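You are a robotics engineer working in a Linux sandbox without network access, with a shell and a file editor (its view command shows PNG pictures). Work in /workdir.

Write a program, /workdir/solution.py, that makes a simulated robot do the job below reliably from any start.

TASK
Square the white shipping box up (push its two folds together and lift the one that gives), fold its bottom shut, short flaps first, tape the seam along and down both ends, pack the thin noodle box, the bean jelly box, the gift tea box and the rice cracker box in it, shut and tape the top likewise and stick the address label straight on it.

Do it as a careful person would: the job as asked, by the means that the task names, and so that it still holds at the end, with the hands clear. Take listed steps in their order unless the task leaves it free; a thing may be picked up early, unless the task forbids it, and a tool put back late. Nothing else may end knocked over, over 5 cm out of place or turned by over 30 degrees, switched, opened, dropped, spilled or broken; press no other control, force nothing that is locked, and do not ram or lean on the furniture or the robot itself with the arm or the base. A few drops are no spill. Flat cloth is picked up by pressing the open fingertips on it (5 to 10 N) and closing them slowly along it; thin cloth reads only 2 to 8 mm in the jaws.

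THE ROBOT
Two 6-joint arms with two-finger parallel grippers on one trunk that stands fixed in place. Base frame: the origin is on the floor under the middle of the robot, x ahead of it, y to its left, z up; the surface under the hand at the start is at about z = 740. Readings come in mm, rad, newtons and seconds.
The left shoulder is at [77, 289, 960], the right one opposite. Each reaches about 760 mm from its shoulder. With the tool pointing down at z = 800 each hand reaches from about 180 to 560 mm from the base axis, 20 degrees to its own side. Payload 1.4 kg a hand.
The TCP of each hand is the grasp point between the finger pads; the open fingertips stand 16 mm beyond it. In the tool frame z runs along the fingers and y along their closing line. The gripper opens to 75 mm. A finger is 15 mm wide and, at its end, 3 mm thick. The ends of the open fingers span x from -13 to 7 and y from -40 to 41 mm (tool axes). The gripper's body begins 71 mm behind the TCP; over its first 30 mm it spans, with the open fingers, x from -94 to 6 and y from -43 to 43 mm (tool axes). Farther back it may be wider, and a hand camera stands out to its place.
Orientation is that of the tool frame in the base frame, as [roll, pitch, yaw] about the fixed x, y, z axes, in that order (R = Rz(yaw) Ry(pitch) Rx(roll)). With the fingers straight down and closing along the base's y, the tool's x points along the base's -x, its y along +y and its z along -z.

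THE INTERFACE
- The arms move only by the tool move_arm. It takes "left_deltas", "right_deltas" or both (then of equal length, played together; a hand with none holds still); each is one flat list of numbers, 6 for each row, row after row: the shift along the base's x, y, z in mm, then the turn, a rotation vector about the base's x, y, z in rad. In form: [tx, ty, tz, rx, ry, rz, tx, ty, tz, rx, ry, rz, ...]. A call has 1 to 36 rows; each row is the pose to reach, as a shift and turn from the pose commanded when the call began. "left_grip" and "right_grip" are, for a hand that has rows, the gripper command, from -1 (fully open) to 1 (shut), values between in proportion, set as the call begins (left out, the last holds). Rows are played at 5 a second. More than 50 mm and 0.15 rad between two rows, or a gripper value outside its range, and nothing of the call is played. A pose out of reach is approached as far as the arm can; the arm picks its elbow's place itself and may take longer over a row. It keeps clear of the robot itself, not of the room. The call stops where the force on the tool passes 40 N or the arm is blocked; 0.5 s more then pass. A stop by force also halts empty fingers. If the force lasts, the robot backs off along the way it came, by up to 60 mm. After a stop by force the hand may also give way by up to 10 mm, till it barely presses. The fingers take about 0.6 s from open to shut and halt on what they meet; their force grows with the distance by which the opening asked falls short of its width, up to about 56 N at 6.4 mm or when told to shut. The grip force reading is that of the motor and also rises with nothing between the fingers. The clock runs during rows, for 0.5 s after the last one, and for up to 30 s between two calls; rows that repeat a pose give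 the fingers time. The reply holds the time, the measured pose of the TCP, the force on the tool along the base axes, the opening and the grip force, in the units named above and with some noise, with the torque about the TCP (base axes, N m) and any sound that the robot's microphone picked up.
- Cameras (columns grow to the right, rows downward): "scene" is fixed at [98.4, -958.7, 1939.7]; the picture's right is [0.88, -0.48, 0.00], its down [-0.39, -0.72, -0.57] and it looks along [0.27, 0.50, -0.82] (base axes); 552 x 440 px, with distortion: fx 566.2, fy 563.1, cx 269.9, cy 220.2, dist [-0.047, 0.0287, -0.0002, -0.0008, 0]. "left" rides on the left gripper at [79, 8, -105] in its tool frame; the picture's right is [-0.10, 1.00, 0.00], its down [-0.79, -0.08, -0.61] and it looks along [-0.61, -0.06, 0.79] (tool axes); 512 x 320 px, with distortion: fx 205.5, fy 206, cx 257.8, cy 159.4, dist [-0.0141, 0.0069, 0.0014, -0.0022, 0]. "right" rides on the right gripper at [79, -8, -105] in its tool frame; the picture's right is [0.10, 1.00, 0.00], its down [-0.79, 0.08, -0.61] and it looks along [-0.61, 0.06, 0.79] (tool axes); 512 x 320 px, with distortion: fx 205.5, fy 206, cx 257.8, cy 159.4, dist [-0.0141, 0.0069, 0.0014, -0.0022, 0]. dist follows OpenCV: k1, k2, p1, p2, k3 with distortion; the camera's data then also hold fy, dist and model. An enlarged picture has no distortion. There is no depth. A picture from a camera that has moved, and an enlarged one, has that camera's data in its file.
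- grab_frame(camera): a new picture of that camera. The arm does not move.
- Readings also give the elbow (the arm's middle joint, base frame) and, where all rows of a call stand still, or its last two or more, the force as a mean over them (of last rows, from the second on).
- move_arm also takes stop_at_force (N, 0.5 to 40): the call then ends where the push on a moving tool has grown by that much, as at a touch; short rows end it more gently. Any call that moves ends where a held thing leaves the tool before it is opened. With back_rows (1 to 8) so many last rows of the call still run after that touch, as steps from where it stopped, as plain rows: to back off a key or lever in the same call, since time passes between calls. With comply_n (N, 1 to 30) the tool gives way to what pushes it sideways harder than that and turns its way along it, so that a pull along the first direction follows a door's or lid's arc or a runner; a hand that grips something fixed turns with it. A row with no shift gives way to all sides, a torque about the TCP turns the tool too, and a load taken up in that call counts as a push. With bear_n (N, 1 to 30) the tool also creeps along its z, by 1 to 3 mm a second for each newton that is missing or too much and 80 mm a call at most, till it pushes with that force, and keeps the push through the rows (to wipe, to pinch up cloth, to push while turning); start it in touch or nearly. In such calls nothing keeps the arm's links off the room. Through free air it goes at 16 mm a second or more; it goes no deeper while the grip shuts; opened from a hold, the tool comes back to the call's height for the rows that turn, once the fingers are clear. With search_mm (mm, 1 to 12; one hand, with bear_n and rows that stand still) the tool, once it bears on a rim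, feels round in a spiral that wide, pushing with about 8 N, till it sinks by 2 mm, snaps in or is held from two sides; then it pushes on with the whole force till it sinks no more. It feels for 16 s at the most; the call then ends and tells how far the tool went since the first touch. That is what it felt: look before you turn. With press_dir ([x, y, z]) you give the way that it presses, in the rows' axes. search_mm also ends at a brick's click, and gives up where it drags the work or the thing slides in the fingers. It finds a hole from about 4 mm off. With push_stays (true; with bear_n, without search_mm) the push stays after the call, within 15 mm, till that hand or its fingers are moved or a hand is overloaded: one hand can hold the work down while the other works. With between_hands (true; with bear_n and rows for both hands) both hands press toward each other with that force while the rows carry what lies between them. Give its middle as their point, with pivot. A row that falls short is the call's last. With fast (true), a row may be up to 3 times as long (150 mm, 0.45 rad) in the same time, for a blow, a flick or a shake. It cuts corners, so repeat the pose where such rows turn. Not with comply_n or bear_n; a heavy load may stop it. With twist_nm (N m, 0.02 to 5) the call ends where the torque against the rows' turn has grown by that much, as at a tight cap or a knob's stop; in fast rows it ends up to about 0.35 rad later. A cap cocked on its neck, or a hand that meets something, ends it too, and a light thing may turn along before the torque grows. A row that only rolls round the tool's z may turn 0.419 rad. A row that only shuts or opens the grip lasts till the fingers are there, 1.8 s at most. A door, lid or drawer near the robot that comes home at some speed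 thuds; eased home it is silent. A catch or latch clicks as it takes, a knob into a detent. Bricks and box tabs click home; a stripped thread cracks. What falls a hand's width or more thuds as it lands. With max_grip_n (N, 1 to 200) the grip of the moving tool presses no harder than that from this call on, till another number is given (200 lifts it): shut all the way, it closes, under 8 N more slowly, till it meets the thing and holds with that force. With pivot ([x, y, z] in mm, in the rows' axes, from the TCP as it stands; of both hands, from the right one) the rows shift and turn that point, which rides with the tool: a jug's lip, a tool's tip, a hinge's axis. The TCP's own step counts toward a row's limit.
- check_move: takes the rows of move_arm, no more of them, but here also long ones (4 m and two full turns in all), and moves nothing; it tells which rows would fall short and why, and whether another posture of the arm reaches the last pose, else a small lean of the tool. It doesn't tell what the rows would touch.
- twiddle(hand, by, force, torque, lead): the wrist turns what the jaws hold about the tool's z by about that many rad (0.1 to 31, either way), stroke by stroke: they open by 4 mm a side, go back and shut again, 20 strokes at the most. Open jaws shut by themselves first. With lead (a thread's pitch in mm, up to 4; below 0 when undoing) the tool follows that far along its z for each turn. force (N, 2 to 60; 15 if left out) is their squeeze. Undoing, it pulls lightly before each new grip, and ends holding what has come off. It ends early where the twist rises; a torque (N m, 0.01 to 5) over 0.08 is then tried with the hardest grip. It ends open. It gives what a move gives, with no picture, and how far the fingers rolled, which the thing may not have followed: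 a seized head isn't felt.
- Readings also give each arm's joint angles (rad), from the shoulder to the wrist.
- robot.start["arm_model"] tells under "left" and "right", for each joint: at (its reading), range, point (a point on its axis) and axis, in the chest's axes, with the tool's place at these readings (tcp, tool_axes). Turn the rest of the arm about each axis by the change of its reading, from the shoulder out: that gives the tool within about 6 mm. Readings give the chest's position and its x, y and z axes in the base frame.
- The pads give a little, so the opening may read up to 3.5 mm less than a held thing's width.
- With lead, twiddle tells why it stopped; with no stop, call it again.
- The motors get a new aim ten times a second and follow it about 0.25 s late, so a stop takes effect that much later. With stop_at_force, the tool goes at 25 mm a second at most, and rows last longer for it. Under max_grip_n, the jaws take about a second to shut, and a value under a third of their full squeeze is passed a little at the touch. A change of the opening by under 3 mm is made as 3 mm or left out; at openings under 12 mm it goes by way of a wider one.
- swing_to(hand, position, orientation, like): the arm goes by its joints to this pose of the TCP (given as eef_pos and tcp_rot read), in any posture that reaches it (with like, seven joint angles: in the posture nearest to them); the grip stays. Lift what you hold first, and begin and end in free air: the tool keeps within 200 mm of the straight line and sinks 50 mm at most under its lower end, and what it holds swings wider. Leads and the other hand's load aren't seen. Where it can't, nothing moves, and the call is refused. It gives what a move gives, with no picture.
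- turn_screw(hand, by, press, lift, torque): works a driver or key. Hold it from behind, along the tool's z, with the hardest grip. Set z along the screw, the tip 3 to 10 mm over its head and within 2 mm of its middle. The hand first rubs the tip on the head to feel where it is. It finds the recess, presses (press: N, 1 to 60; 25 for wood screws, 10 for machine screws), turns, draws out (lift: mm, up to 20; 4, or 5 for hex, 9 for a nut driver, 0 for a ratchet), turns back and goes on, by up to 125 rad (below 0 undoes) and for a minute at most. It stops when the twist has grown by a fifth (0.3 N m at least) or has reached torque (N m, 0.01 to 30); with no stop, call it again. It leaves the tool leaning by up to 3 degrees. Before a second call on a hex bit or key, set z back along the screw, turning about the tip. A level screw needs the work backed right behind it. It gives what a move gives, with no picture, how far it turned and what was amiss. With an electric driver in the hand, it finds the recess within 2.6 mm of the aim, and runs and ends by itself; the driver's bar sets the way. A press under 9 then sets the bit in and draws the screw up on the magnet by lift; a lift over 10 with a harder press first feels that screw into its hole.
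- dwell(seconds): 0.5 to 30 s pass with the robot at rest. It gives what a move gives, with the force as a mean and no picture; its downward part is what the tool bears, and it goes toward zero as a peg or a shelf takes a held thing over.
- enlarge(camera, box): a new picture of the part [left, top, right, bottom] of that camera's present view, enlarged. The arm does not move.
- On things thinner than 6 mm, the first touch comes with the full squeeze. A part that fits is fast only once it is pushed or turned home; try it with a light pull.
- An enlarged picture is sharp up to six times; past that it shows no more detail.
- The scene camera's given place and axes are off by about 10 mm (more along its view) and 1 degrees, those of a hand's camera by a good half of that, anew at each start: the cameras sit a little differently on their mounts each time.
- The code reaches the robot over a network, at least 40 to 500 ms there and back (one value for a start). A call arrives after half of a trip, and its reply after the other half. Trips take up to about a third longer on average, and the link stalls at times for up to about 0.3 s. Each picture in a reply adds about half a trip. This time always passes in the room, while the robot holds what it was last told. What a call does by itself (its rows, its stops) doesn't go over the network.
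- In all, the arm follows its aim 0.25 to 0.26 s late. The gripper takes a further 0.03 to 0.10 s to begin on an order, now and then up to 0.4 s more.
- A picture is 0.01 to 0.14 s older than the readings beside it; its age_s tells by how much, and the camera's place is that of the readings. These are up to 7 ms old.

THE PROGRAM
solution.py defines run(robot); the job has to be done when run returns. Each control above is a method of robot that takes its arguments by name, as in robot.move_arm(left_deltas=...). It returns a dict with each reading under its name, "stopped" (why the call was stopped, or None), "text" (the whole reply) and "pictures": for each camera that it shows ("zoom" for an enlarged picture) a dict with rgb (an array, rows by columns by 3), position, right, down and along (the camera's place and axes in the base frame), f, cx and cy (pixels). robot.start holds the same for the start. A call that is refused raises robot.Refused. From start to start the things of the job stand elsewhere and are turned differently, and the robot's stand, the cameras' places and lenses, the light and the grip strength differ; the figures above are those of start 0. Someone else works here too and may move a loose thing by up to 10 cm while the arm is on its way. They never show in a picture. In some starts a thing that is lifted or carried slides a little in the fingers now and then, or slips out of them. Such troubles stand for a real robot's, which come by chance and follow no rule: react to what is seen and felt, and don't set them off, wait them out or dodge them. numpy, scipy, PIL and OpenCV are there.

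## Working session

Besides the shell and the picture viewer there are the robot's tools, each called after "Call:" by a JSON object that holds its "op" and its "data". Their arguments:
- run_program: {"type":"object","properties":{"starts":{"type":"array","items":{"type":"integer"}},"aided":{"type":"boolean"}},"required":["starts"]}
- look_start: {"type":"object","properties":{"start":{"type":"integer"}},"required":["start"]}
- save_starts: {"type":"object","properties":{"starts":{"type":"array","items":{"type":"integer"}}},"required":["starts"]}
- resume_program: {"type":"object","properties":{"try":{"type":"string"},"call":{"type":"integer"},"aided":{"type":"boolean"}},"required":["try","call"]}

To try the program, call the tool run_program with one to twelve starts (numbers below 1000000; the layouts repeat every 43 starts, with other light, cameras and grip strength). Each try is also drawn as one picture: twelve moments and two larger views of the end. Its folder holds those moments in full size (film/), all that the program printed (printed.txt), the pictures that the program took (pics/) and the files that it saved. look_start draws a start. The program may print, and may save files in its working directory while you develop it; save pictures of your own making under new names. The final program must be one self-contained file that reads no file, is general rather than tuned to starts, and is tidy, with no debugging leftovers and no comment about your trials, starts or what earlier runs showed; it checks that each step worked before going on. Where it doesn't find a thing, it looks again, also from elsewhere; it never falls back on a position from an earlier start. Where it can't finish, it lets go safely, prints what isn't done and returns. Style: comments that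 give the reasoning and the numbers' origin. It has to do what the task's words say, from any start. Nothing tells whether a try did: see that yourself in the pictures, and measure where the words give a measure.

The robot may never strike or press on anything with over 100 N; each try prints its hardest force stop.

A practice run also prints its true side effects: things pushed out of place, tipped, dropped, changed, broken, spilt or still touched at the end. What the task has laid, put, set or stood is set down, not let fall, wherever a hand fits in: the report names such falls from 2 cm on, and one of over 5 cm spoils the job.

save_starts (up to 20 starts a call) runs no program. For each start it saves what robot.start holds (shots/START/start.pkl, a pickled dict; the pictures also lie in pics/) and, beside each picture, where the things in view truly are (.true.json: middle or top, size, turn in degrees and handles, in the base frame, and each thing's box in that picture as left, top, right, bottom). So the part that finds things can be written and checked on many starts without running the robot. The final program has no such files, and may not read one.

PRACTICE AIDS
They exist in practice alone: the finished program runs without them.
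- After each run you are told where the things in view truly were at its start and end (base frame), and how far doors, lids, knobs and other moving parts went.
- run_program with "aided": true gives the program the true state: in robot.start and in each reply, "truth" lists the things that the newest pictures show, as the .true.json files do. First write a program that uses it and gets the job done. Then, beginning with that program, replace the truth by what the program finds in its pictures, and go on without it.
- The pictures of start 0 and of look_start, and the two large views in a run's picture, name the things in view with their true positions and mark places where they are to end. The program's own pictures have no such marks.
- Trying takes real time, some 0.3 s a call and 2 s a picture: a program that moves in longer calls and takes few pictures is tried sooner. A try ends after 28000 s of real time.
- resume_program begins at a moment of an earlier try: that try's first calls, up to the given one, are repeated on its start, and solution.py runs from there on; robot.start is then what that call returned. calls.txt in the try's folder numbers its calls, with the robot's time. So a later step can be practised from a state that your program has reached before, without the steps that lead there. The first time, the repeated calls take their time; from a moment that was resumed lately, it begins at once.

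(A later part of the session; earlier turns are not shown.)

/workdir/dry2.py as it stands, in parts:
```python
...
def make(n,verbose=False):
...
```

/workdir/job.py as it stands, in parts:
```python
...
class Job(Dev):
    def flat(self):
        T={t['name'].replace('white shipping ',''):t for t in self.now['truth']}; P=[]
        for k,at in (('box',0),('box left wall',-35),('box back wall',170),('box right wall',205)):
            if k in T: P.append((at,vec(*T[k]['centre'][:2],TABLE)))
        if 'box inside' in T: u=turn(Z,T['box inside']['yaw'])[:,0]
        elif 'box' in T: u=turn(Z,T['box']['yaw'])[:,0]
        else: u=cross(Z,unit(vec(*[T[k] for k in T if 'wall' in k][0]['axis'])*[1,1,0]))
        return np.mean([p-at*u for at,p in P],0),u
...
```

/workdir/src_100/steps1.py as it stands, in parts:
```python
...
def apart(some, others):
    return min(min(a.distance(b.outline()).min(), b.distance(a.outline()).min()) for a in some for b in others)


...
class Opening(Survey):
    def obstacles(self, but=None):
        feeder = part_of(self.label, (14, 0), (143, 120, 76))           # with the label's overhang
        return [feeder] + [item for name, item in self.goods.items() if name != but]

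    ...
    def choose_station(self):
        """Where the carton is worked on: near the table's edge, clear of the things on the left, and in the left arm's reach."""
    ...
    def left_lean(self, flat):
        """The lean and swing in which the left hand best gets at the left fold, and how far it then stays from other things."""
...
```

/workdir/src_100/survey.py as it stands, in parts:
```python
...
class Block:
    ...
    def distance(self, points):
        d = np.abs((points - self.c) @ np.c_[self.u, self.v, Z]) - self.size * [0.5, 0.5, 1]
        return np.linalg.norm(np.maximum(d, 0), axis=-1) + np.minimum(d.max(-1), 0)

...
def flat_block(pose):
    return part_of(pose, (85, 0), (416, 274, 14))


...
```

View /workdir/v/a.png

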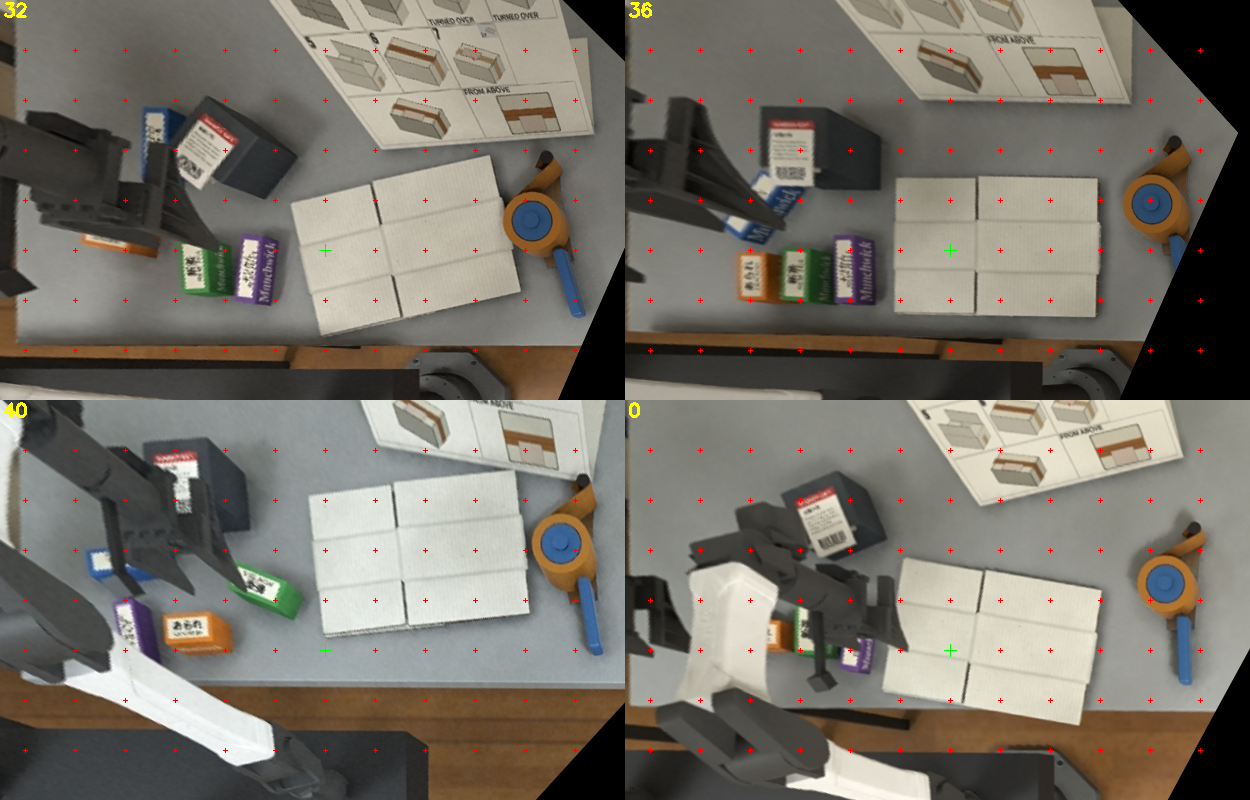

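```bash
cd /workdir && cat > t_all.py <<'E'
import sys; sys.path.insert(0,'/workdir')
from dry2 import *
for n in range(43):
    b=make(n); b.choose_station(); s=b.station; th=b.obstacles()
    t=min(k.distance(vec(*s[:2],TABLE)) for k in th)-152
    print(n,'edge',round(b.edge),'st',s[:2],'flat',b.flat.round(),'t %.0f l %.0f a %.0f'%(t,b.left_lean(s)[1],apart([flat_block(s)],th)),'lab',b.label.round(),' '.join(f'{k.split()[1][:3]}{tuple(int(x) for x in v.pose)}'.replace(' ','') for k,v in b.goods.items()))
E
python3 t_all.py; cat mc.py; ls shots | tr '\n' ' '
```

```text
0 edge 252 st [ 400. -245.] flat [ 400. -203. -100.] t 40 l 19 a 38 lab [591. -15.  23.] noo(553,146,164) jel(386,-28,171) tea(401,50,-2) cra(392,151,89)
1 edge 246 st [ 400. -235.] flat [428. -71. -91.] t 167 l 20 a 195 lab [567. 144.  -1.] noo(556,291,86) jel(487,269,94) tea(445,131,31) cra(297,333,113)
2 edge 170 st [ 400. -235.] flat [ 353. -236.  -79.] t 47 l 20 a 41 lab [554.   1.  14.] noo(529,124,3) jel(408,23,-171) tea(516,228,176) cra(364,233,-177)
3 edge 194 st [ 400. -235.] flat [ 363. -130.  -87.] t 134 l 20 a 127 lab [529.  90. -20.] noo(514,259,-147) jel(308,61,8) tea(341,178,3) cra(289,296,-120)
4 edge 291 st [ 406. -285.] flat [ 442. -239.  -78.] t 57 l 20 a 84 lab [663. -59.  16.] noo(637,101,171) jel(553,237,11) tea(496,-15,132) cra(373,-25,129)
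5 edge 262 st [ 400. -255.] flat [ 433. -211.  -92.] t 66 l 20 a 81 lab [641.  10. -26.] noo(676,191,-104) jel(446,11,-48) tea(560,198,-123) cra(419,204,93)
6 edge 257 st [ 400. -235.] flat [ 429. -125.  -85.] t 144 l 20 a 160 lab [593. 104.  -6.] noo(547,296,-35) jel(497,115,-96) tea(378,176,-133) cra(403,304,-33)
7 edge 270 st [ 400. -275.] flat [ 471. -306.  -68.] t 24 l 12 a 46 lab [628. -19.   0.] noo(529,162,86) jel(460,-39,62) tea(421,148,173) cra(367,32,92)
8 edge 249 st [ 400. -255.] flat [ 436. -253. -108.] t 40 l 19 a 59 lab [554.  57. -17.] noo(449,274,165) jel(418,-43,171) tea(371,36,171) cra(364,133,158)
9 edge 258 st [ 400. -265.] flat [ 408. -274.  -59.] t 56 l 20 a 85 lab [574.  28. -31.] noo(550,170,29) jel(375,-36,179) tea(412,68,82) cra(425,185,92)
10 edge 159 st [ 400. -255.] flat [ 345. -161.  -61.] t 102 l 20 a 113 lab [509.  47.  -8.] noo(376,230,93) jel(346,34,4) tea(249,140,119) cra(257,287,0)
11 edge 153 st [ 400. -275.] flat [ 297. -115.  -90.] t 97 l 20 a 118 lab [505.  36.  11.] noo(390,257,86) jel(289,43,-3) tea(316,122,11) cra(231,307,132)
12 edge 219 st [ 400. -235.] flat [ 410. -112.  -89.] t 118 l 20 a 136 lab [499. 100.  13.] noo(509,275,159) jel(323,54,9) tea(364,200,125) cra(294,312,165)
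13 edge 144 st [ 400. -255.] flat [ 394. -205. -109.] t 89 l 20 a 103 lab [527.  42.  13.] noo(533,170,-4) jel(396,6,-1) tea(306,94,-30) cra(291,202,-14)
14 edge 297 st [ 412. -265.] flat [ 462. -240.  -72.] t 48 l 20 a 71 lab [667. -12.  28.] noo(419,197,133) jel(418,-32,17) tea(463,67,159) cra(582,238,115)
15 edge 173 st [ 400. -235.] flat [ 366. -122.  -72.] t 141 l 20 a 110 lab [632.  54.  24.] noo(613,292,-110) jel(473,97,0) tea(441,201,-29) cra(332,335,-109)
16 edge 303 st [ 418. -235.] flat [475. -59. -90.] t 199 l 20 a 216 lab [656. 145. -20.] noo(480,355,-2) jel(507,131,176) tea(556,217,92) cra(633,312,0)
17 edge 278 st [ 400. -235.] flat [ 440. -165.  -90.] t 83 l 20 a 102 lab [575.  50.   0.] noo(478,221,88) jel(385,20,2) tea(370,98,-2) cra(363,246,-54)
18 edge 207 st [ 400. -235.] flat [ 414.  -84. -101.] t 154 l 20 a 167 lab [556. 115.   0.] noo(470,217,-4) jel(412,119,153) tea(285,201,73) cra(419,318,9)
19 edge 277 st [ 400. -235.] flat [ 493. -170.  -84.] t 106 l 20 a 89 lab [607.  39.   3.] noo(644,245,74) jel(520,67,77) tea(355,114,8) cra(431,331,100)
20 edge 204 st [ 400. -245.] flat [ 383. -164.  -90.] t 93 l 20 a 114 lab [520.  52.  -0.] noo(473,176,176) jel(327,88,163) tea(269,177,14) cra(422,244,1)
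21 edge 297 st [ 412. -235.] flat [ 461. -208. -101.] t 93 l 20 a 81 lab [652. -13.  30.] noo(565,231,37) jel(538,51,73) tea(400,66,117) cra(420,266,23)
22 edge 267 st [ 400. -235.] flat [ 465. -108. -108.] t 145 l 20 a 172 lab [592. 135.  10.] noo(582,309,16) jel(445,125,88) tea(334,127,124) cra(339,266,118)
23 edge 228 st [ 400. -235.] flat [ 403. -203.  -88.] t 51 l 19 a 65 lab [532.  15.   2.] noo(498,202,55) jel(315,231,32) tea(325,57,0) cra(318,137,2)
24 edge 216 st [ 420. -275.] flat [ 410. -221.  -82.] t 37 l 20 a 29 lab [567. -47.  18.] noo(567,145,82) jel(339,-34,-3) tea(306,71,16) cra(425,219,151)
25 edge 168 st [ 400. -235.] flat [325. -77. -97.] t 167 l 20 a 183 lab [463. 155.  12.] noo(489,359,128) jel(317,108,16) tea(300,200,181) cra(292,330,102)
26 edge 201 st [ 400. -255.] flat [ 335. -154.   -4.] t 92 l 20 a 118 lab [497.  48.   2.] noo(463,245,26) jel(347,13,176) tea(386,108,97) cra(277,115,177)
27 edge 264 st [ 420. -275.] flat [ 449. -233.  -85.] t 31 l 15 a 58 lab [598. -20.   9.] noo(542,168,0) jel(501,-7,77) tea(358,-52,-19) cra(392,132,25)
28 edge 204 st [ 400. -235.] flat [ 382. -114.  -90.] t 128 l 20 a 150 lab [519.  98.  -0.] noo(513,310,110) jel(427,125,97) tea(322,159,9) cra(305,273,140)
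29 edge 201 st [ 400. -235.] flat [ 322. -179.  -79.] t 68 l 19 a 95 lab [550.  63.   3.] noo(446,252,26) jel(432,8,4) tea(432,99,27) cra(285,209,16)
30 edge 318 st [ 433. -265.] flat [ 434. -232.  -71.] t 40 l 15 a 69 lab [690.  -2. -27.] noo(724,146,33) jel(505,-41,10) tea(541,65,0) cra(417,94,128)
31 edge 220 st [ 400. -235.] flat [ 446. -148. -101.] t 83 l 20 a 107 lab [480. 167.   5.] noo(346,189,-174) jel(394,21,-5) tea(295,104,-1) cra(302,296,161)
32 edge 192 st [ 400. -285.] flat [ 363. -294.  -78.] t 11 l -6 a 13 lab [537. -67. -39.] noo(579,82,-2) jel(337,-92,171) tea(340,-3,2) cra(403,158,77)
33 edge 250 st [ 400. -275.] flat [ 463. -241.  -94.] t 50 l 20 a 75 lab [557.  14. -29.] noo(446,128,-179) jel(353,-55,2) tea(423,272,75) cra(322,55,175)
34 edge 300 st [ 415. -235.] flat [ 498. -125.  -93.] t 153 l 20 a 148 lab [616.  93.  -3.] noo(738,269,-22) jel(452,105,175) tea(591,267,-56) cra(447,291,117)
35 edge 296 st [ 410.8 -235. ] flat [ 462. -155.  -88.] t 136 l 20 a 140 lab [625. 156. -21.] noo(623,326,-152) jel(485,64,-15) tea(492,165,-1) cra(445,290,165)
36 edge 204 st [ 400. -235.] flat [ 374. -229.  -92.] t 12 l -2 a 28 lab [513. -23.  -3.] noo(463,133,142) jel(327,-43,0) tea(316,35,175) cra(315,118,-1)
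37 edge 227 st [ 400. -235.] flat [ 427. -161.  -66.] t 84 l 20 a 113 lab [537. 108.   5.] noo(555,296,-98) jel(409,372,-47) tea(356,40,163) cra(350,179,3)
38 edge 219 st [ 400. -235.] flat [ 408. -168.  -75.] t 108 l 20 a 132 lab [606. 132.  -3.] noo(453,335,158) jel(407,53,-168) tea(332,169,3) cra(515,176,-107)
39 edge 207 st [ 400. -235.] flat [ 392. -111.  -78.] t 136 l 20 a 156 lab [527. 125.  11.] noo(675,289,112) jel(372,72,7) tea(354,171,7) cra(490,330,-159)
40 edge 318 st [ 433. -265.] flat [ 549. -303.  -84.] t -33 l 0 a -14 lab [626.   7.   6.] noo(532,165,98) jel(389,151,11) tea(477,-101,68) cra(394,28,94)
41 edge 179 st [ 400. -235.] flat [ 367. -117.  -76.] t 126 l 20 a 151 lab [584. 129.   8.] noo(616,281,-160) jel(459,105,-92) tea(336,120,-7) cra(368,293,73)
42 edge 161 st [ 400. -275.] flat [ 352. -237.  -74.] t 58 l 10 a 66 lab [501.   5. -27.] noo(513,228,136) jel(362,-43,-3) tea(326,68,-176) cra(375,177,51)
"""Monte Carlo: an item is displaced at its first place or at the relay spot; which move is planned?"""
from dry2 import *
import collections
rng=np.random.default_rng(int(sys.argv[1])); cnt=collections.Counter()
for n in [int(a) for a in sys.argv[2:]]:
    b=make(n); b.collide=False; b.choose_station(); b.gun=b.parking=b.choose_parking(); b.box=Block(b.station,OPEN.size); G0=dict(b.goods); b.plan=''
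    names=list(GOODS)
    for k,name in enumerate(names):
        rest={m:G0[m] for m in names[k:]}; b.goods=dict(rest)
        mv=b.plain_move(name,b.around_item(name))
        if not mv: continue
        places=[('first',G0[name])]+([('relay',mv[3])] if len(mv)>3 else [])
        for tag,it in places:
            for _ in range(4):
                for __ in range(50):
                    new=Block(it.pose+[*(rng.uniform(50,100)*turn(Z,rng.uniform(0,360))[:2,0]),rng.normal()*3],it.size)
                    b.goods=dict(rest)
                    if apart([new],b.obstacles(name)+[b.box])>4 and new.outline()[:,0].min()>b.edge: break
                b.goods=dict(rest); b.goods[name]=new
                # the others are dealt with first where they can be
                while True:
                    m=next((x for x in b.goods if x!=name and b.plain_move(x,b.around_item(x))),None)
                    if b.plain_move(name,b.around_item(name)) or not m: break
                    del b.goods[m]
                b.goods={name:new,**{x:v for x,v in b.goods.items() if x!=name}}
                try:
                    b.attempts=dict.fromkeys(GOODS,0); r=Job.next_move(b); res=r[0].__name__
                    if res=='draw_near': res+=str(round(np.degrees(np.arccos(-r[2][0][1][2,2]))))
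                    if res=='make_way': res+=str(r[2][1])
                except Trouble: res='NONE'
                cnt[tag,res]+=1
                if res not in('put_in','hand_on'): print(n,tag,name,new.pose,res,'feeder',round(apart([new],b.obstacles()[:1])),'box',round(apart([new],[b.box])),len(b.goods),flush=True)
print(sorted(cnt.items()))
0 1 10 11 12 13 14 15 16 17 18 19 2 20 21 22 23 24 25 26 27 28 29 3 30 31 32 33 34 35 36 37 38 39 4 40 41 42 5 6 7 8 9 
```

```bash
cd /workdir && cat ed.py build.py && cat dev2.py && cat src/steps2.py
```

```text
def sub(f,a,b):
    f='/workdir/'+(f if '.' in f else f'src/{f}.py'); s=open(f).read(); assert a in s,(f,a); open(f,'w').write(s.replace(a,b))
def cut(f,a,b,new):
    f='/workdir/'+(f if '.' in f else f'src/{f}.py'); s=open(f).read(); i=s.index(a); j=s.index(b,i) if b else len(s); open(f,'w').write(s[:i]+new+s[j:])
"""src/*.py -> one self-contained file"""
import re,sys
head='''"""Squares, folds, tapes, packs and labels a shipping box with two soft arms and their hand cameras.

The arms are first calibrated on the flat carton, whose outline is known; after that everything is found by fitting
its edges to the pictures. Forces come from commanding the soft joints past the contact by a computed amount.
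Units are mm, degrees and newtons unless a comment says otherwise. The things' sizes were measured in pictures of them.
"""
'''
out=[head]
for m in ('core','vision','survey','steps1','steps2','steps3'):
    L=[l for l in open(f'/workdir/src/{m}.py') if not l.rstrip().endswith('#dev') and not re.match(r'from (core|vision|survey|steps\d) import',l)]
    out.append(''.join(L).strip('\n')+'\n')
open(sys.argv[1] if len(sys.argv)>1 else '/workdir/solution.py','w').write(out[0]+'\n\n'.join(out[1:]))
"""development wrapper for the src modules"""
import sys; sys.path.insert(0,'/workdir/src')
from steps3 import *
import glob, pickle, os, time, traceback
np.set_printoptions(precision=1,suppress=True,linewidth=220)
_log=[None]
def log(*a):
    if _log[0] is None: _log[0]=open('log.txt','a')
    print(*a,file=_log[0],flush=True)
def dev(Base):
  class Dev(Base):
    def __init__(s,robot,state=None):
        if state is None: s.calls=0; s.truth={}; Base.__init__(s,robot); s.see(robot.start); s.scene=robot.start['pictures']['scene']
        else:
            s.__dict__.update(aside=np.zeros(3),attempts=dict.fromkeys(GOODS,0),unsure=set(),aims=cycle((0,5,-5)),box=None,slant=None,label_laid=False,held={},lost=None,strayed=set(),stacks={1:7.,-1:7.}); s.__dict__.update(pickle.load(open(state,'rb'))); s.robot=robot; s.stacks={{1:'far',-1:'near'}.get(k,k):v for k,v in s.stacks.items()}
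        s.shots=0
    def see(s,r):
        s.fresh=set()
        for t in r.get('truth') or []: k=t['name'].replace('white shipping ',''); s.truth[k]=t; s.fresh.add(k)
    def call(s,name,**a):
        r=Base.call(s,name,**a); s.calls+=1; s.see(r)
        for l in r['text'].split('\n'):
            if l.startswith('heard') or 'out of reach' in l: log('   ~',l,'call',s.calls)
        if name=='move_arm':
            with open('moves.txt','a') as f:
                w=[x for x in traceback.extract_stack() if '/src/steps' in x.filename or 'survey' in x.filename][-1:]
                print(s.calls,s.now['clock'],*[f'{x.name}:{x.lineno}' for x in w],*[f"{h[0]} tip={s.tip(h)} d={s.read_pose(h)[0]-s.told[h][0]-a[h+'_deltas'][-6:-3]} F={s.force(h)} g={s.gap(h)}" for h in HANDS if h+'_deltas' in a],r['stopped'] or '',file=f)
        if name in ('grab_frame','enlarge'):
            pic=dict(r['pictures']['zoom' if name=='enlarge' else a['camera']]); pic['cam']=a['camera']
            pic['tag']='>'.join(f.name for f in traceback.extract_stack()[:-1] if '/src/' in f.filename and f.name not in ('look','<listcomp>'))[-40:]
            pic['state']={k:v for k,v in s.now.items() if k not in ('pictures','arm_model')}; pic['truth']=dict(s.truth); pic['fresh']=s.fresh; pic['error']={h:s.arm[h].error for h in HANDS}; pic['load']={h:s.arm[h].load for h in HANDS}; pic['call']=s.calls
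            pickle.dump(pic,open(f'shot{s.shots:03d}.pkl','wb')); s.shots+=1
        return r
    trace=()
    def move(s,*a,**k):
        Base.move(s,*a,**k)
        w=traceback.extract_stack()[-2]
        if w.name in s.trace: s.note(f'{w.name}:{w.lineno}',*[f"{h[0]} {s.tip(h)} e={s.pose(h)[0]-s.goal(h)[0]}" for h in HANDS if h in k],truth=True)
    def failed(s,e):
        log('FAILED',repr(e)[:260],' '.join(f'{f.name}:{f.lineno}' for f in traceback.extract_tb(e.__traceback__) if '/src/' in f.filename))
        s.note('end',truth=True); s.shot(); s.fails=getattr(s,'fails',0)+1
        if s.fails>s.patience: raise SystemError('enough')
    patience=6
    def save(s,name):
        pickle.dump({k:v for k,v in s.__dict__.items() if k!='robot'},open(name+'.ck','wb')); log('## checkpoint',name,'call',s.calls,'t',s.now['clock'])
    def note(s,*a,truth=False,look=False,zoom=None):
        log(f"[{s.calls} {s.now['clock']:.0f}s]",*[round(x,2) if isinstance(x,float) else x for x in a])
        if look: s.look(look)
        if truth:
            s.zoom(zoom if zoom is not None else vec(*getattr(s,'station',(400,-250))[:2],820),520); s.angles(); s.tell(a[0])
    def tell(s,tag):
        T=s.truth; g=lambda k:(np.int32(T[k].get('centre',T[k].get('top'))).tolist(),int(T[k]['yaw']),T[k].get('tilt')) if k in s.fresh else None
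        if 'gun' in tag:
            log('      true gun',g('blue tape gun'),'expected',s.pose('right')[0]+s.pose('right')[1]@TAPING.in_tool(29*Z) if s.arm['right'].load[0] else '','gap',s.gap('right'))
        if tag=='packed': log('      true',[g(k) for k in GOODS])
        if tag in('band','label off'): log('      true label',g('address label'))
        if tag in('box','flat','pinch','top'):
            P=lambda k:vec(*T[k]['centre']); F=s.fresh
            if {'box left wall','box right wall'}<=F: log('      true box',(P('box left wall')+P('box right wall'))/2,round(heading(P('box right wall')-P('box left wall')),1))
    def rep(s,tag='',hs=HANDS):
        for h in ([hs] if isinstance(hs,str) else hs):
            p,R=s.pose(h); g,G=s.goal(h)
            log(f"{tag} t={s.now['clock']} {h[0]} tip={s.tip(h)} e={p-g} er={np.degrees(logm(R@G.T))} F={s.force(h)} g={s.gap(h)}")
    def shot(s,cam='scene'): s.call('grab_frame',camera=cam)
    def zoom(s,p,size=300):
        c=s.scene; d=np.array(p)-c['position']; z=d@c['along']; u=c['cx']+c['f']*(d@c['right'])/z; v=c['cy']+c['f']*(d@c['down'])/z; k=size/2*c['f']/z
        s.call('enlarge',camera='scene',box=[int(x) for x in (max(0,u-k*1.25),max(0,v-k),min(552,u+k*1.25),min(440,v+k))])
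    def angles(s,tag=''):
        log('   ang',tag,' '.join(f"{k.replace('box ','').replace(' flap','').replace(' bottom','B').replace(' top','T').replace(' wall','W')}={t['now']:.0f}" for k,t in sorted(s.truth.items()) if 'now' in t and k in s.fresh),
            *[(k,t.get('centre',t.get('top')),t['yaw'],t.get('tilt')) for k,t in s.truth.items() if k in s.fresh and k=='box'])
  return Dev
def auto(robot,last=99,trace=(),first=None):
    """goes on from whichever checkpoint s<k> has the present clock"""
    if robot.start['clock']<1: return go(robot,None,0,last,trace)
    for f in sorted(glob.glob('/workdir/runs/*/s[0-9]*.ck'),reverse=True):
        n=pickle.load(open(f,'rb'))['now']
        if abs(n['clock']-robot.start['clock'])<3 and all(np.abs(np.subtract(n[h+'_joint angles'],robot.start[h+'_joint angles'])).max()<0.006 for h in HANDS) and abs(n['chest position'][0]-robot.start['chest position'][0])<0.5:
            log('from',f); return go(robot,f[len('/workdir/runs/'):-3],first if first is not None else int(os.path.basename(f)[1:-3])+1,last,trace)
    log('no checkpoint')
def go(robot,ck=None,first=0,last=99,trace=(),b=None):
    """runs the steps first..last; ck = checkpoint file of an earlier try"""
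    b=b or dev(Job)(robot,ck and f'/workdir/runs/{ck}.ck'); b.trace=trace
    for k,(name,step) in enumerate(b.steps()):
        if first<=k<=last:
            log('==',k,name)
            try: ok=b.attempt(name,step)
            except Exception as e: log('CRASH',repr(e)[:200],' '.join(f'{f.name}:{f.lineno}' for f in traceback.extract_tb(e.__traceback__) if '/src/' in f.filename)); ok=False
            if not ok: log('GAVE UP'); return b
            b.save(f's{k}')
    log('DONE'); return b
def resumed(robot,run):
    """the checkpoint of that run whose clock is the present one"""
    for f in glob.glob(f'/workdir/runs/{run}/*.ck'):
        if abs(pickle.load(open(f,'rb'))['now']['clock']-robot.start['clock'])<3: return f[len('/workdir/runs/'):-3]
from steps1 import *


class Flaps:
    """Poses of the hands at the flaps of the upright carton; the top of `box` is where the flaps lie when shut."""

    def __init__(self, box):
        self.box, self.u, self.v = box, box.u, box.v
        self.low_left = tool(-Z + 1.54 * box.u + 0.14 * box.v, -Z)      # leaning 57 degrees, for the left arm's reach

    def upright(self, lean):
        return turn(self.u, lean) @ tool(-Z, -self.v)

    def short(self, h, angle, push=0.0, off=0.0, up=0.0):
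        """A hand at its short flap: the left one with shut fingers, the right one with the outer of its open fingers.

        From 45 degrees on the tips slide toward the crease, so that their friction holds the light carton down."""
        out = SIDE[h] * self.u
        along, normal = cosd(angle) * Z - sind(angle) * out, cosd(angle) * out + sind(angle) * Z
        tip = self.box.at(0, -14, up - 5.5) + LONG / 2 * out + np.interp(angle, [45, 90], [70, 62]) * along + (off + 2) * normal
        if h == 'left':
            return (*by_tip(tip + 4 * normal, self.low_left), -push * normal)
        return (*by_tip(tip - 37.5 * out, self.upright(np.interp(angle, [0, 90], [20, 10]))), -push * normal)

    def bridge(self, up, push=0.0, along=0.0):
        """The open right hand in the middle, one finger on each short flap."""
        return (*by_tip(self.box.at(along, -14, up - 3.5), self.upright(10 + max(0, up) / 8)), -push * Z)

    def slanted(self, lean, out):
        return turn(self.u, out) @ tool(-sind(lean) * self.u - cosd(lean) * Z, Z)

    def long_held(self, side, angle, back=0.0, down=0.0):
        """The left hand holding a long flap (side -1: the near one) by its left end."""
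        fold = turn(side * self.u, angle)
        R = fold @ tool(sind(82) * self.u - cosd(82) * Z, -Z)
        return self.box.at(0, side * 87, -2) + fold @ (66 * Z - 103 * self.u) - back * R[:, 2], R, -down * Z

    def on_near(self, up, push, across):
        return (*by_tip(self.box.at(50, across, 2.5 + up), self.slanted(25, 25)), -push * Z)

    def on_both(self, up, push=0.0, across=0.0, along=-78.0, angle=90.0):
        """The left hand, half open, one finger on either side of the seam; it pushes square to a far flap at this angle."""
        lean = 55 + 9 * cosd(angle)                                     # flatter where it is high, for the arm's reach
        return (*by_tip(self.box.at(along, across, 4.5 + up), tool(sind(lean) * self.u - cosd(lean) * Z, -Z)),
                -push * (cosd(angle) * self.v + sind(angle) * Z))

    def on_far(self, angle, push, off=0.0):
        """As on_both, the far finger 68 mm from the crease of the far flap."""
        return self.on_both(68 * cosd(angle) + off * sind(angle), push, 68 * (1 - sind(angle)) + off * cosd(angle), -78 - 12 * cosd(angle), angle)


class Closing(Opening):
    # ------------------------------------------------------------ folding

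    def straighten(self, state, place):
        """Sets the carton square on its place, held by two adjoining flaps: sheared by 7 degrees, it would buckle under the folding."""
        def gripping(h, lean, pose, shear, off=0.0, up=0.0):
            box = Block(pose, state.size + up * Z)
            if h == 'left':
                return box.at(-65 - 87 * sind(shear), -87 * cosd(shear), off - 16), tool(sind(lean) * box.u - cosd(lean) * Z, -Z)
            return box.at(LONG / 2, 0, off - 22), turn(Z, -shear) @ Flaps(box).upright(lean)

        def way(h, shear):
            here, there = (self.box.pose, self.shear), (place, shear)
            leaning = lambda lean: [gripping(h, lean, *w) for w in ((*here, 60), here, (*here, 0, 4), (*there, 0, 4), there)]
            leans = (52, 60, 42, 32, 68) if h == 'left' else (30, 20, 10, 40)
            return leaning(*self.choose(h, lambda lean: leaning(lean)[1:], [(lean,) for lean in leans], 0.05))

        for slack in (1, 1.2, 1.4, 1.7, 2):
            self.find_box(state)
            miss = np.abs(np.r_[self.box.pose - place, self.shear])
            if (miss < slack * vec(12, 12, 4, 2.5)).all():
                return
            ways = {h: way(h, -1) for h in HANDS}
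            if miss[2] > 20 or self.room('left', ways['left'][1:]) < -0.03:         # the right hand alone brings it near first
                ways = {'right': way('right', self.shear)}
            self.swing(**{h: self.in_reach(h, w[0]) for h, w in ways.items()}, grip={h: -0.2 for h in ways})
            self.move(**{h: w[1] for h, w in ways.items()}, speed=60)
            self.move(**{h: w[1] for h, w in ways.items()}, hold=4, grip={h: 1 for h in ways}, max_grip_n=200)
            self.note('straighten', *map(self.gap, ways))  #dev
            if min(map(self.gap, ways)) > 1.5:                          # each has its flap
                self.move(**{h: w[2:] for h, w in ways.items()}, speed=50, spin=0.2)
                self.box = Block(place, state.size)
            self.move(**{h: self.goal(h) for h in ways}, hold=3, grip={h: 0 for h in ways})
            self.move(**{h: self.in_reach(h, raised(self.goal(h), 60)) for h in ways})
            self.rest()
        raise Trouble('the carton does not stay square on its place')

    def fold_short_flaps(self):
        """A flap needs about 4 N, far more than the carton's friction bears, so both are folded at once and alike."""
        at = Flaps(self.box)
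        both = lambda *ways: {h: [at.short(h, *w) for w in ways] for h in HANDS}
        self.swing(left=at.short('left', 0, 0, 70)[:2], right=at.short('right', 0, 0, 110, 35)[:2], grip={'left': 1, 'right': -1})
        self.move(**both((0, 0, 25, 35), (0, 0, 15)))
        self.settle(**{h: at.short(h, 0, 0, 15) for h in HANDS}, within=2, tries=1)
        self.move(**both((0,), (8, 2), (25, 2.7)), speed=40)
        self.move(**both((45, 3.3), (65, 4)), speed=50)
        self.move(**both((80, 4.5), (94, 4.5)), speed=50)
        push = 4.5
        while push < 9 and self.tip('left')[2] > at.box.at(0)[2] - 1:   # the right finger has to pass over this flap
            push += 0.7
            self.move(left=at.short('left', 94, push))
        # Friction keeps the sliding hand 3 mm back, and the empty carton follows it by about 9 mm. Sunk 20 mm, the fingers'
        # wedges still hold both flaps if they are 6 mm off the middle; each further try aims a little differently.
        middle = (-12 if self.goods else -3) + next(self.aims)
        self.move(right=at.bridge(2, 3, middle - 4), speed=40)
        self.move(right=at.bridge(-20, 5, middle), speed=40)
        self.move(left=[at.short('left', 70, 0, 5), at.short('left', 40, 0, 60)], speed=80)
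        self.note('bridge', push, self.tip('right') - at.box.at(0), look='left')  #dev

    def hold_short_flaps(self):
        """Where the near long flap already keeps the short ones in, the right hand comes down on them from above."""
        at, middle = Flaps(self.box), next(self.aims) / 2
        self.swing(right=at.bridge(120, 0, middle)[:2], grip={'right': -1})
        self.move(right=at.bridge(30, 0, middle), speed=80)
        self.settle(right=at.bridge(30, 0, middle)[:2])
        self.move(right=[at.bridge(8, 0, middle), at.bridge(-20, 5, middle)], speed=40)

    def press_near_flap(self, at):
        self.swing(right=at.on_near(100, 0, -70)[:2], grip={'right': 1})
        self.move(right=[at.on_near(*w) for w in ((75, 0, -62), (55, 2, -52), (25, 5, -42), (0, 11, -38))], speed=50)

    def bend_long_flap(self, side, rests=0):
        """Gripped and turned about its crease, the flap does not push the carton away. Returns False if it is missed or jams.

        It jams on short flaps that stand up by 6 degrees, so the right hand holds them down: itself, or with the near flap."""
        at = Flaps(self.box)
        self.move(left=at.long_held(side, rests, 70), grip={'left': -0.2})
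        if side > 0:
            self.press_near_flap(at)
        self.move(left=at.long_held(side, rests), speed=60)
        self.grip('left', 1, max_grip_n=200)
        self.note('long flap', side, self.gap('left'), self.pose('left')[0] - self.goal('left')[0])  #dev
        bends, angles = self.gap('left') > 1.5, np.linspace(rests, 35, 4)
        if bends:
            self.move(left=[at.long_held(side, a, 0, 3) for a in angles[1:]], spin=0.4)
            self.note('bent', self.pose('left')[0] - self.goal('left')[0], truth=True)  #dev
            bends = (self.pose('left')[0] - self.goal('left')[0])[2] < 8           # a jammed flap holds the hand up
            if not bends:
                self.move(left=[at.long_held(side, a) for a in angles[2::-2]])
        if not bends:
            self.grip('left', 0)
            self.move(left=at.long_held(side, rests, 70))
        self.move(right=[at.bridge(0), at.bridge(120)] if side < 0 else [at.on_near(0, 0, -38), at.on_near(100, 0, -65)], speed=100)
        self.rest('right')
        if bends:
            self.move(left=[at.long_held(side, a, 0, 3) for a in (50, 64, 75)], spin=0.4)
            self.move(left=[at.long_held(side, a, 0, 1) for a in (60, 42)])
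            self.grip('left', 0)
            self.move(left=at.long_held(side, 42, 70))
        return bends

    def square_up(self, state):
        self.straighten(state, self.station)
        self.aims = cycle((0, 5, -5))
        self.near_rests = 0                                             # the near long flap's angle; once bent it springs back to 30

    def fold_flaps(self, shut):
        """Folds the short flaps of the standing carton in, and the long ones half over them."""
        for _ in range(5):
            if self.box.size[2] > shut.size[2]:
                self.box = Block(self.box.pose, shut.size)
            else:
                self.spin(shut, -90)
            if self.near_rests:
                self.hold_short_flaps()
            else:
                self.fold_short_flaps()
            done = self.bend_long_flap(-1, self.near_rests)
            if done:
                self.near_rests = 30
                done = self.bend_long_flap(1)
            self.rest()
            if done:
                return
        raise Trouble('the long flaps do not fold over the short ones')

    def lid_is_flat(self, at):
        """Whether the pressing left hand has sunk as far as the shut flaps let it, and stays on the seam."""
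        miss = self.tip('left') - at.box.at(0)
        self.note('pressed', miss @ at.v, miss[2])  #dev
        return miss[2] < 0.5 and abs(miss @ at.v) < 11

    def press_flaps(self):
        """Presses the half-bent long flaps flat. The left hand stays on them. Returns False, the hands at rest, if they do not lie flat."""
        at = Flaps(self.box)
        self.swing(left=self.in_reach('left', at.on_both(105, 0, 45, -90, 30)), grip={'left': 0})
        self.press_near_flap(at)
        self.move(left=[at.on_far(*w) for w in ((28, 0, 12), (36, 1), (50, 3), (64, 4.5), (77, 6), (90, 10))], speed=50)
        across = 0.0
        for _ in range(3):                                              # the far flap's slope pushes the soft arm aside
            miss = (self.tip('left') - at.box.at(0)) @ at.v
            if abs(miss) < 4:
                break
            across -= miss
            self.move(left=at.on_both(0, 10, across), speed=40)
        self.move(left=at.on_both(0, 20, across / 2), right=at.on_near(0, 0, -38))
        self.move(right=at.on_near(90, 0, -60))
        self.rest('right')
        if self.lid_is_flat(at):
            return True
        self.move(left=[at.on_both(0), at.on_far(60, 0), at.on_far(36, 0, 25)], speed=60)
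        self.rest('left')
        return False

    def hold_flaps(self, taped):
        """Puts the left hand on the seam, where it also keeps the carton from sliding under the gun."""
        if not taped:
            return self.press_flaps()
        at = Flaps(self.box)
        self.swing(left=self.in_reach('left', at.on_both(55)), grip={'left': 0})
        self.move(left=[at.on_both(0), at.on_both(0, 20)], speed=80)
        return True

    # ------------------------------------------------------------ taping

    def fetch_gun(self):
        for _ in range(4):
            if self.room('right', [TAPING.lying(self.gun)]) < 0:
                self.shift_gun([self.parking])
            if self.take_gun(TAPING):
                self.arm['right'].works_at = TAPING.in_tool(TAPING.ROLLER)
                self.move(right=self.above('right', TAPING.lying(self.gun), 175), speed=80)
                return
        raise Trouble('the tape gun cannot be picked up')

    def park_gun(self):
        self.bring_gun(TAPING, self.parking)
        self.rest('right')

    def stroke(self):
        """Lays tape from about 50 mm down the right end over the top, to 25 mm short of the left end, and cuts it."""
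        box, at = self.box, Flaps(self.box)
        u, end = box.u, -95
        gun = lambda along, up, lean, push=0 * Z: TAPING.rolling(box.at(along, 0, up), u, lean, push)
        self.swing(right=gun(190, -30, 25)[:2])
        self.note('gun up', truth=True, look='right')  #dev
        low = -52 if box.size[2] > 150 else -47                         # on the shut carton, clear of the bottom's tape
        self.move(right=gun(150, low, 25), speed=60)
        self.settle(right=gun(150, low, 25)[:2])
        self.move(right=gun(134, low, 25), speed=30)
        # 6.5 N make the tape stick, 9 N would tip the carton; the roller goes wide round the corner so as not to catch it.
        self.move(right=[gun(134, low, 25, -6.5 * u), gun(134, -5, 25, -6.5 * u), gun(134, 8, 25, -4 * u), gun(132, 22, 25, -1 * u)], speed=25)
        self.move(right=[gun(118, 22, 15), gun(108, 17, 10), gun(105, 14, 5, -5 * Z), gun(20, 12, 0, -7 * Z)], speed=35)
        self.move(left=[at.on_both(0), at.on_both(35), at.on_both(50, along=-220)])
        self.rest('left')
        self.move(right=gun(end, 12, 0, -7 * Z), speed=40)
        self.move(right=[gun(end, 12, lean, -6 * Z) for lean in (15, 25, 32, 38)], spin=0.25, hold=2)     # tipping it cuts the tape
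        self.move(right=[gun(end, 12, 35), gun(end, 60, 20), gun(220, 60, 15)], speed=120)

    def turn_by(self, by):
        """Turns the carton and slides it to the station, pinched between the fingertips by two opposite walls.

        The left hand's wall has to face between 55 and 152 degrees, or the arms cross; so the turn may fall short of `by`."""
        box = self.box
        n = max((box.u, box.v, -box.u, -box.v), key=lambda d: d @ turn(Z, 107 if by < 0 else 80) @ X)
        by = max(by, 55 - heading(n))
        half = LONG / 2 + 2 if abs(n @ box.u) > 0.9 else WIDE / 2 + 4
        # The tips' friction turns the empty carton. The packed one takes about 0.45 N m, so they also push toward the leading corners.
        pinch, lever = (6, 0) if self.goods else (9, np.clip(-by / 8, -1, 1) * half / 5)
        shift = Block(self.station, box.size).c - box.c

        def at(h, lean, s, off=0.0, up=0.0, push=0.0):
            out = turn(Z, s * by) @ n * -SIDE[h]
            p = box.at(0, 0, -22) + s * shift + half * out + lever * cross(out, Z)
            p, R = against(p, out, self.outward(h, p, lean, None if h == 'left' else -out), box.at(0)[2])
            return p + off * out + up * Z, R, -push * out

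        def way(h, lean):
            return ([at(h, lean, 0, 18, 50), at(h, lean, 0, 18), at(h, lean, 0, -3)] + [at(h, lean, s, push=pinch) for s in np.linspace(0, 1, 7)]
                    + [at(h, lean, 1), at(h, lean, 1, 18), at(h, lean, 1, 18, 50)])

        ways = {h: way(h, *self.choose(h, lambda lean: way(h, lean), [(lean,) for lean in leans]))
                for h, leans in (('left', (40, 50, 60, 70)), ('right', (0, 10, 20, 30, 40)))}
        self.swing(**{h: w[0][:2] for h, w in ways.items()}, grip={'left': 1, 'right': 1})
        self.move(**{h: w[1:] for h, w in ways.items()}, speed=70)
        self.rest()
        self.box = Block((*self.station[:2], box.yaw + by), box.size)

    def spin(self, state, yaw, further=0, slack=1.0):
        """Brings the carton to the station at this yaw, clockwise unless it is just past it, and by `further` degrees more."""
        self.box = Block((*self.box.pose[:2], yaw + further + wrap(self.box.yaw - yaw - 60, 180) + 60), state.size)
        for attempt in range(8):
            self.find_box(state, WALLS[state])
            by, allowed = yaw - self.box.yaw, slack * (1 + attempt / 6)
            if abs(by) < 4.5 * allowed and np.linalg.norm(self.box.pose[:2] - self.station[:2]) < 14 * allowed:
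                return
            self.turn_by(by)
        raise Trouble('the carton does not turn as it should')

    def taped(self):
        """Where the hands at rest see tape: down the right end, on the right and left halves of the seam, and down the left end."""
        box, views = self.box, self.look()

        def brown(places, normal):
            points = np.array([[box.at(along, across, up) for across in (-13, 13)] for along, up in places])
            samples = [view.sample(BROWN, points) for view in views if (view.place - points[0, 0]) @ normal > 20]
            strongest = np.fmax.reduce(np.concatenate(samples + [np.full((len(places), 1), np.nan)], 1), 1)
            self.note('   brown', np.round(strongest, 2).tolist())  #dev
            return not (strongest < 0.15).any()                         # what is hidden counts for nothing

        ends = [brown([(side * 123.5, up) for up in (-12, -28)], side * box.u) for side in (1, -1)]
        halves = [brown([(side * along, 0) for along in range(0, 111, 18)], Z) for side in (1, -1)]
        return ends[0], halves[0], halves[1], ends[1]

    def tape(self, state):
        """The gun reaches only the right end, so the seam gets two overlapping strips, with a half turn between them."""
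        self.shift_gun([self.parking])
        further = 0
        for _ in range(8):
            self.spin(state, -90, further)
            right_end, right, left, left_end = self.taped()
            self.note('strip', right_end, right, left, left_end, truth=True)  #dev
            self.save(f'strip{state.size[2]:.0f}_{self.calls}')  #dev
            further = 180 * (right_end and right)
            if further and left and left_end:
                return
            if not further and self.hold_flaps(left):
                self.fetch_gun()
                self.stroke()
                self.park_gun()
        raise Trouble('the tape does not stick all along the seam')

    # ------------------------------------------------------------ turning over

    def stand_up(self):
        """From the tube to standing on its top flaps, the bottom flaps up."""
        for attempt in range(6):
            if self.find_box(TUBE, STANDING) is STANDING:
                return
            if self.shear > 7 + attempt:                                # the fingertips would slide on its leaning ends
                self.square_again()
            else:
                self.tumble((-33, 35), 193, 168, -50, 9 + 0.5 * self.shear)
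        raise Trouble('the carton does not stand up')

    def turn_over(self):
        for _ in range(6):
            state = self.find_box(BOTTOM_UP, LYING, OPEN)
            if state is OPEN:
                return
            self.tumble(*(((-60, 117), 200, 148, 15) if state is BOTTOM_UP else ((3, 40), 113, 92, -48)))
        raise Trouble('the carton does not tip over')
```

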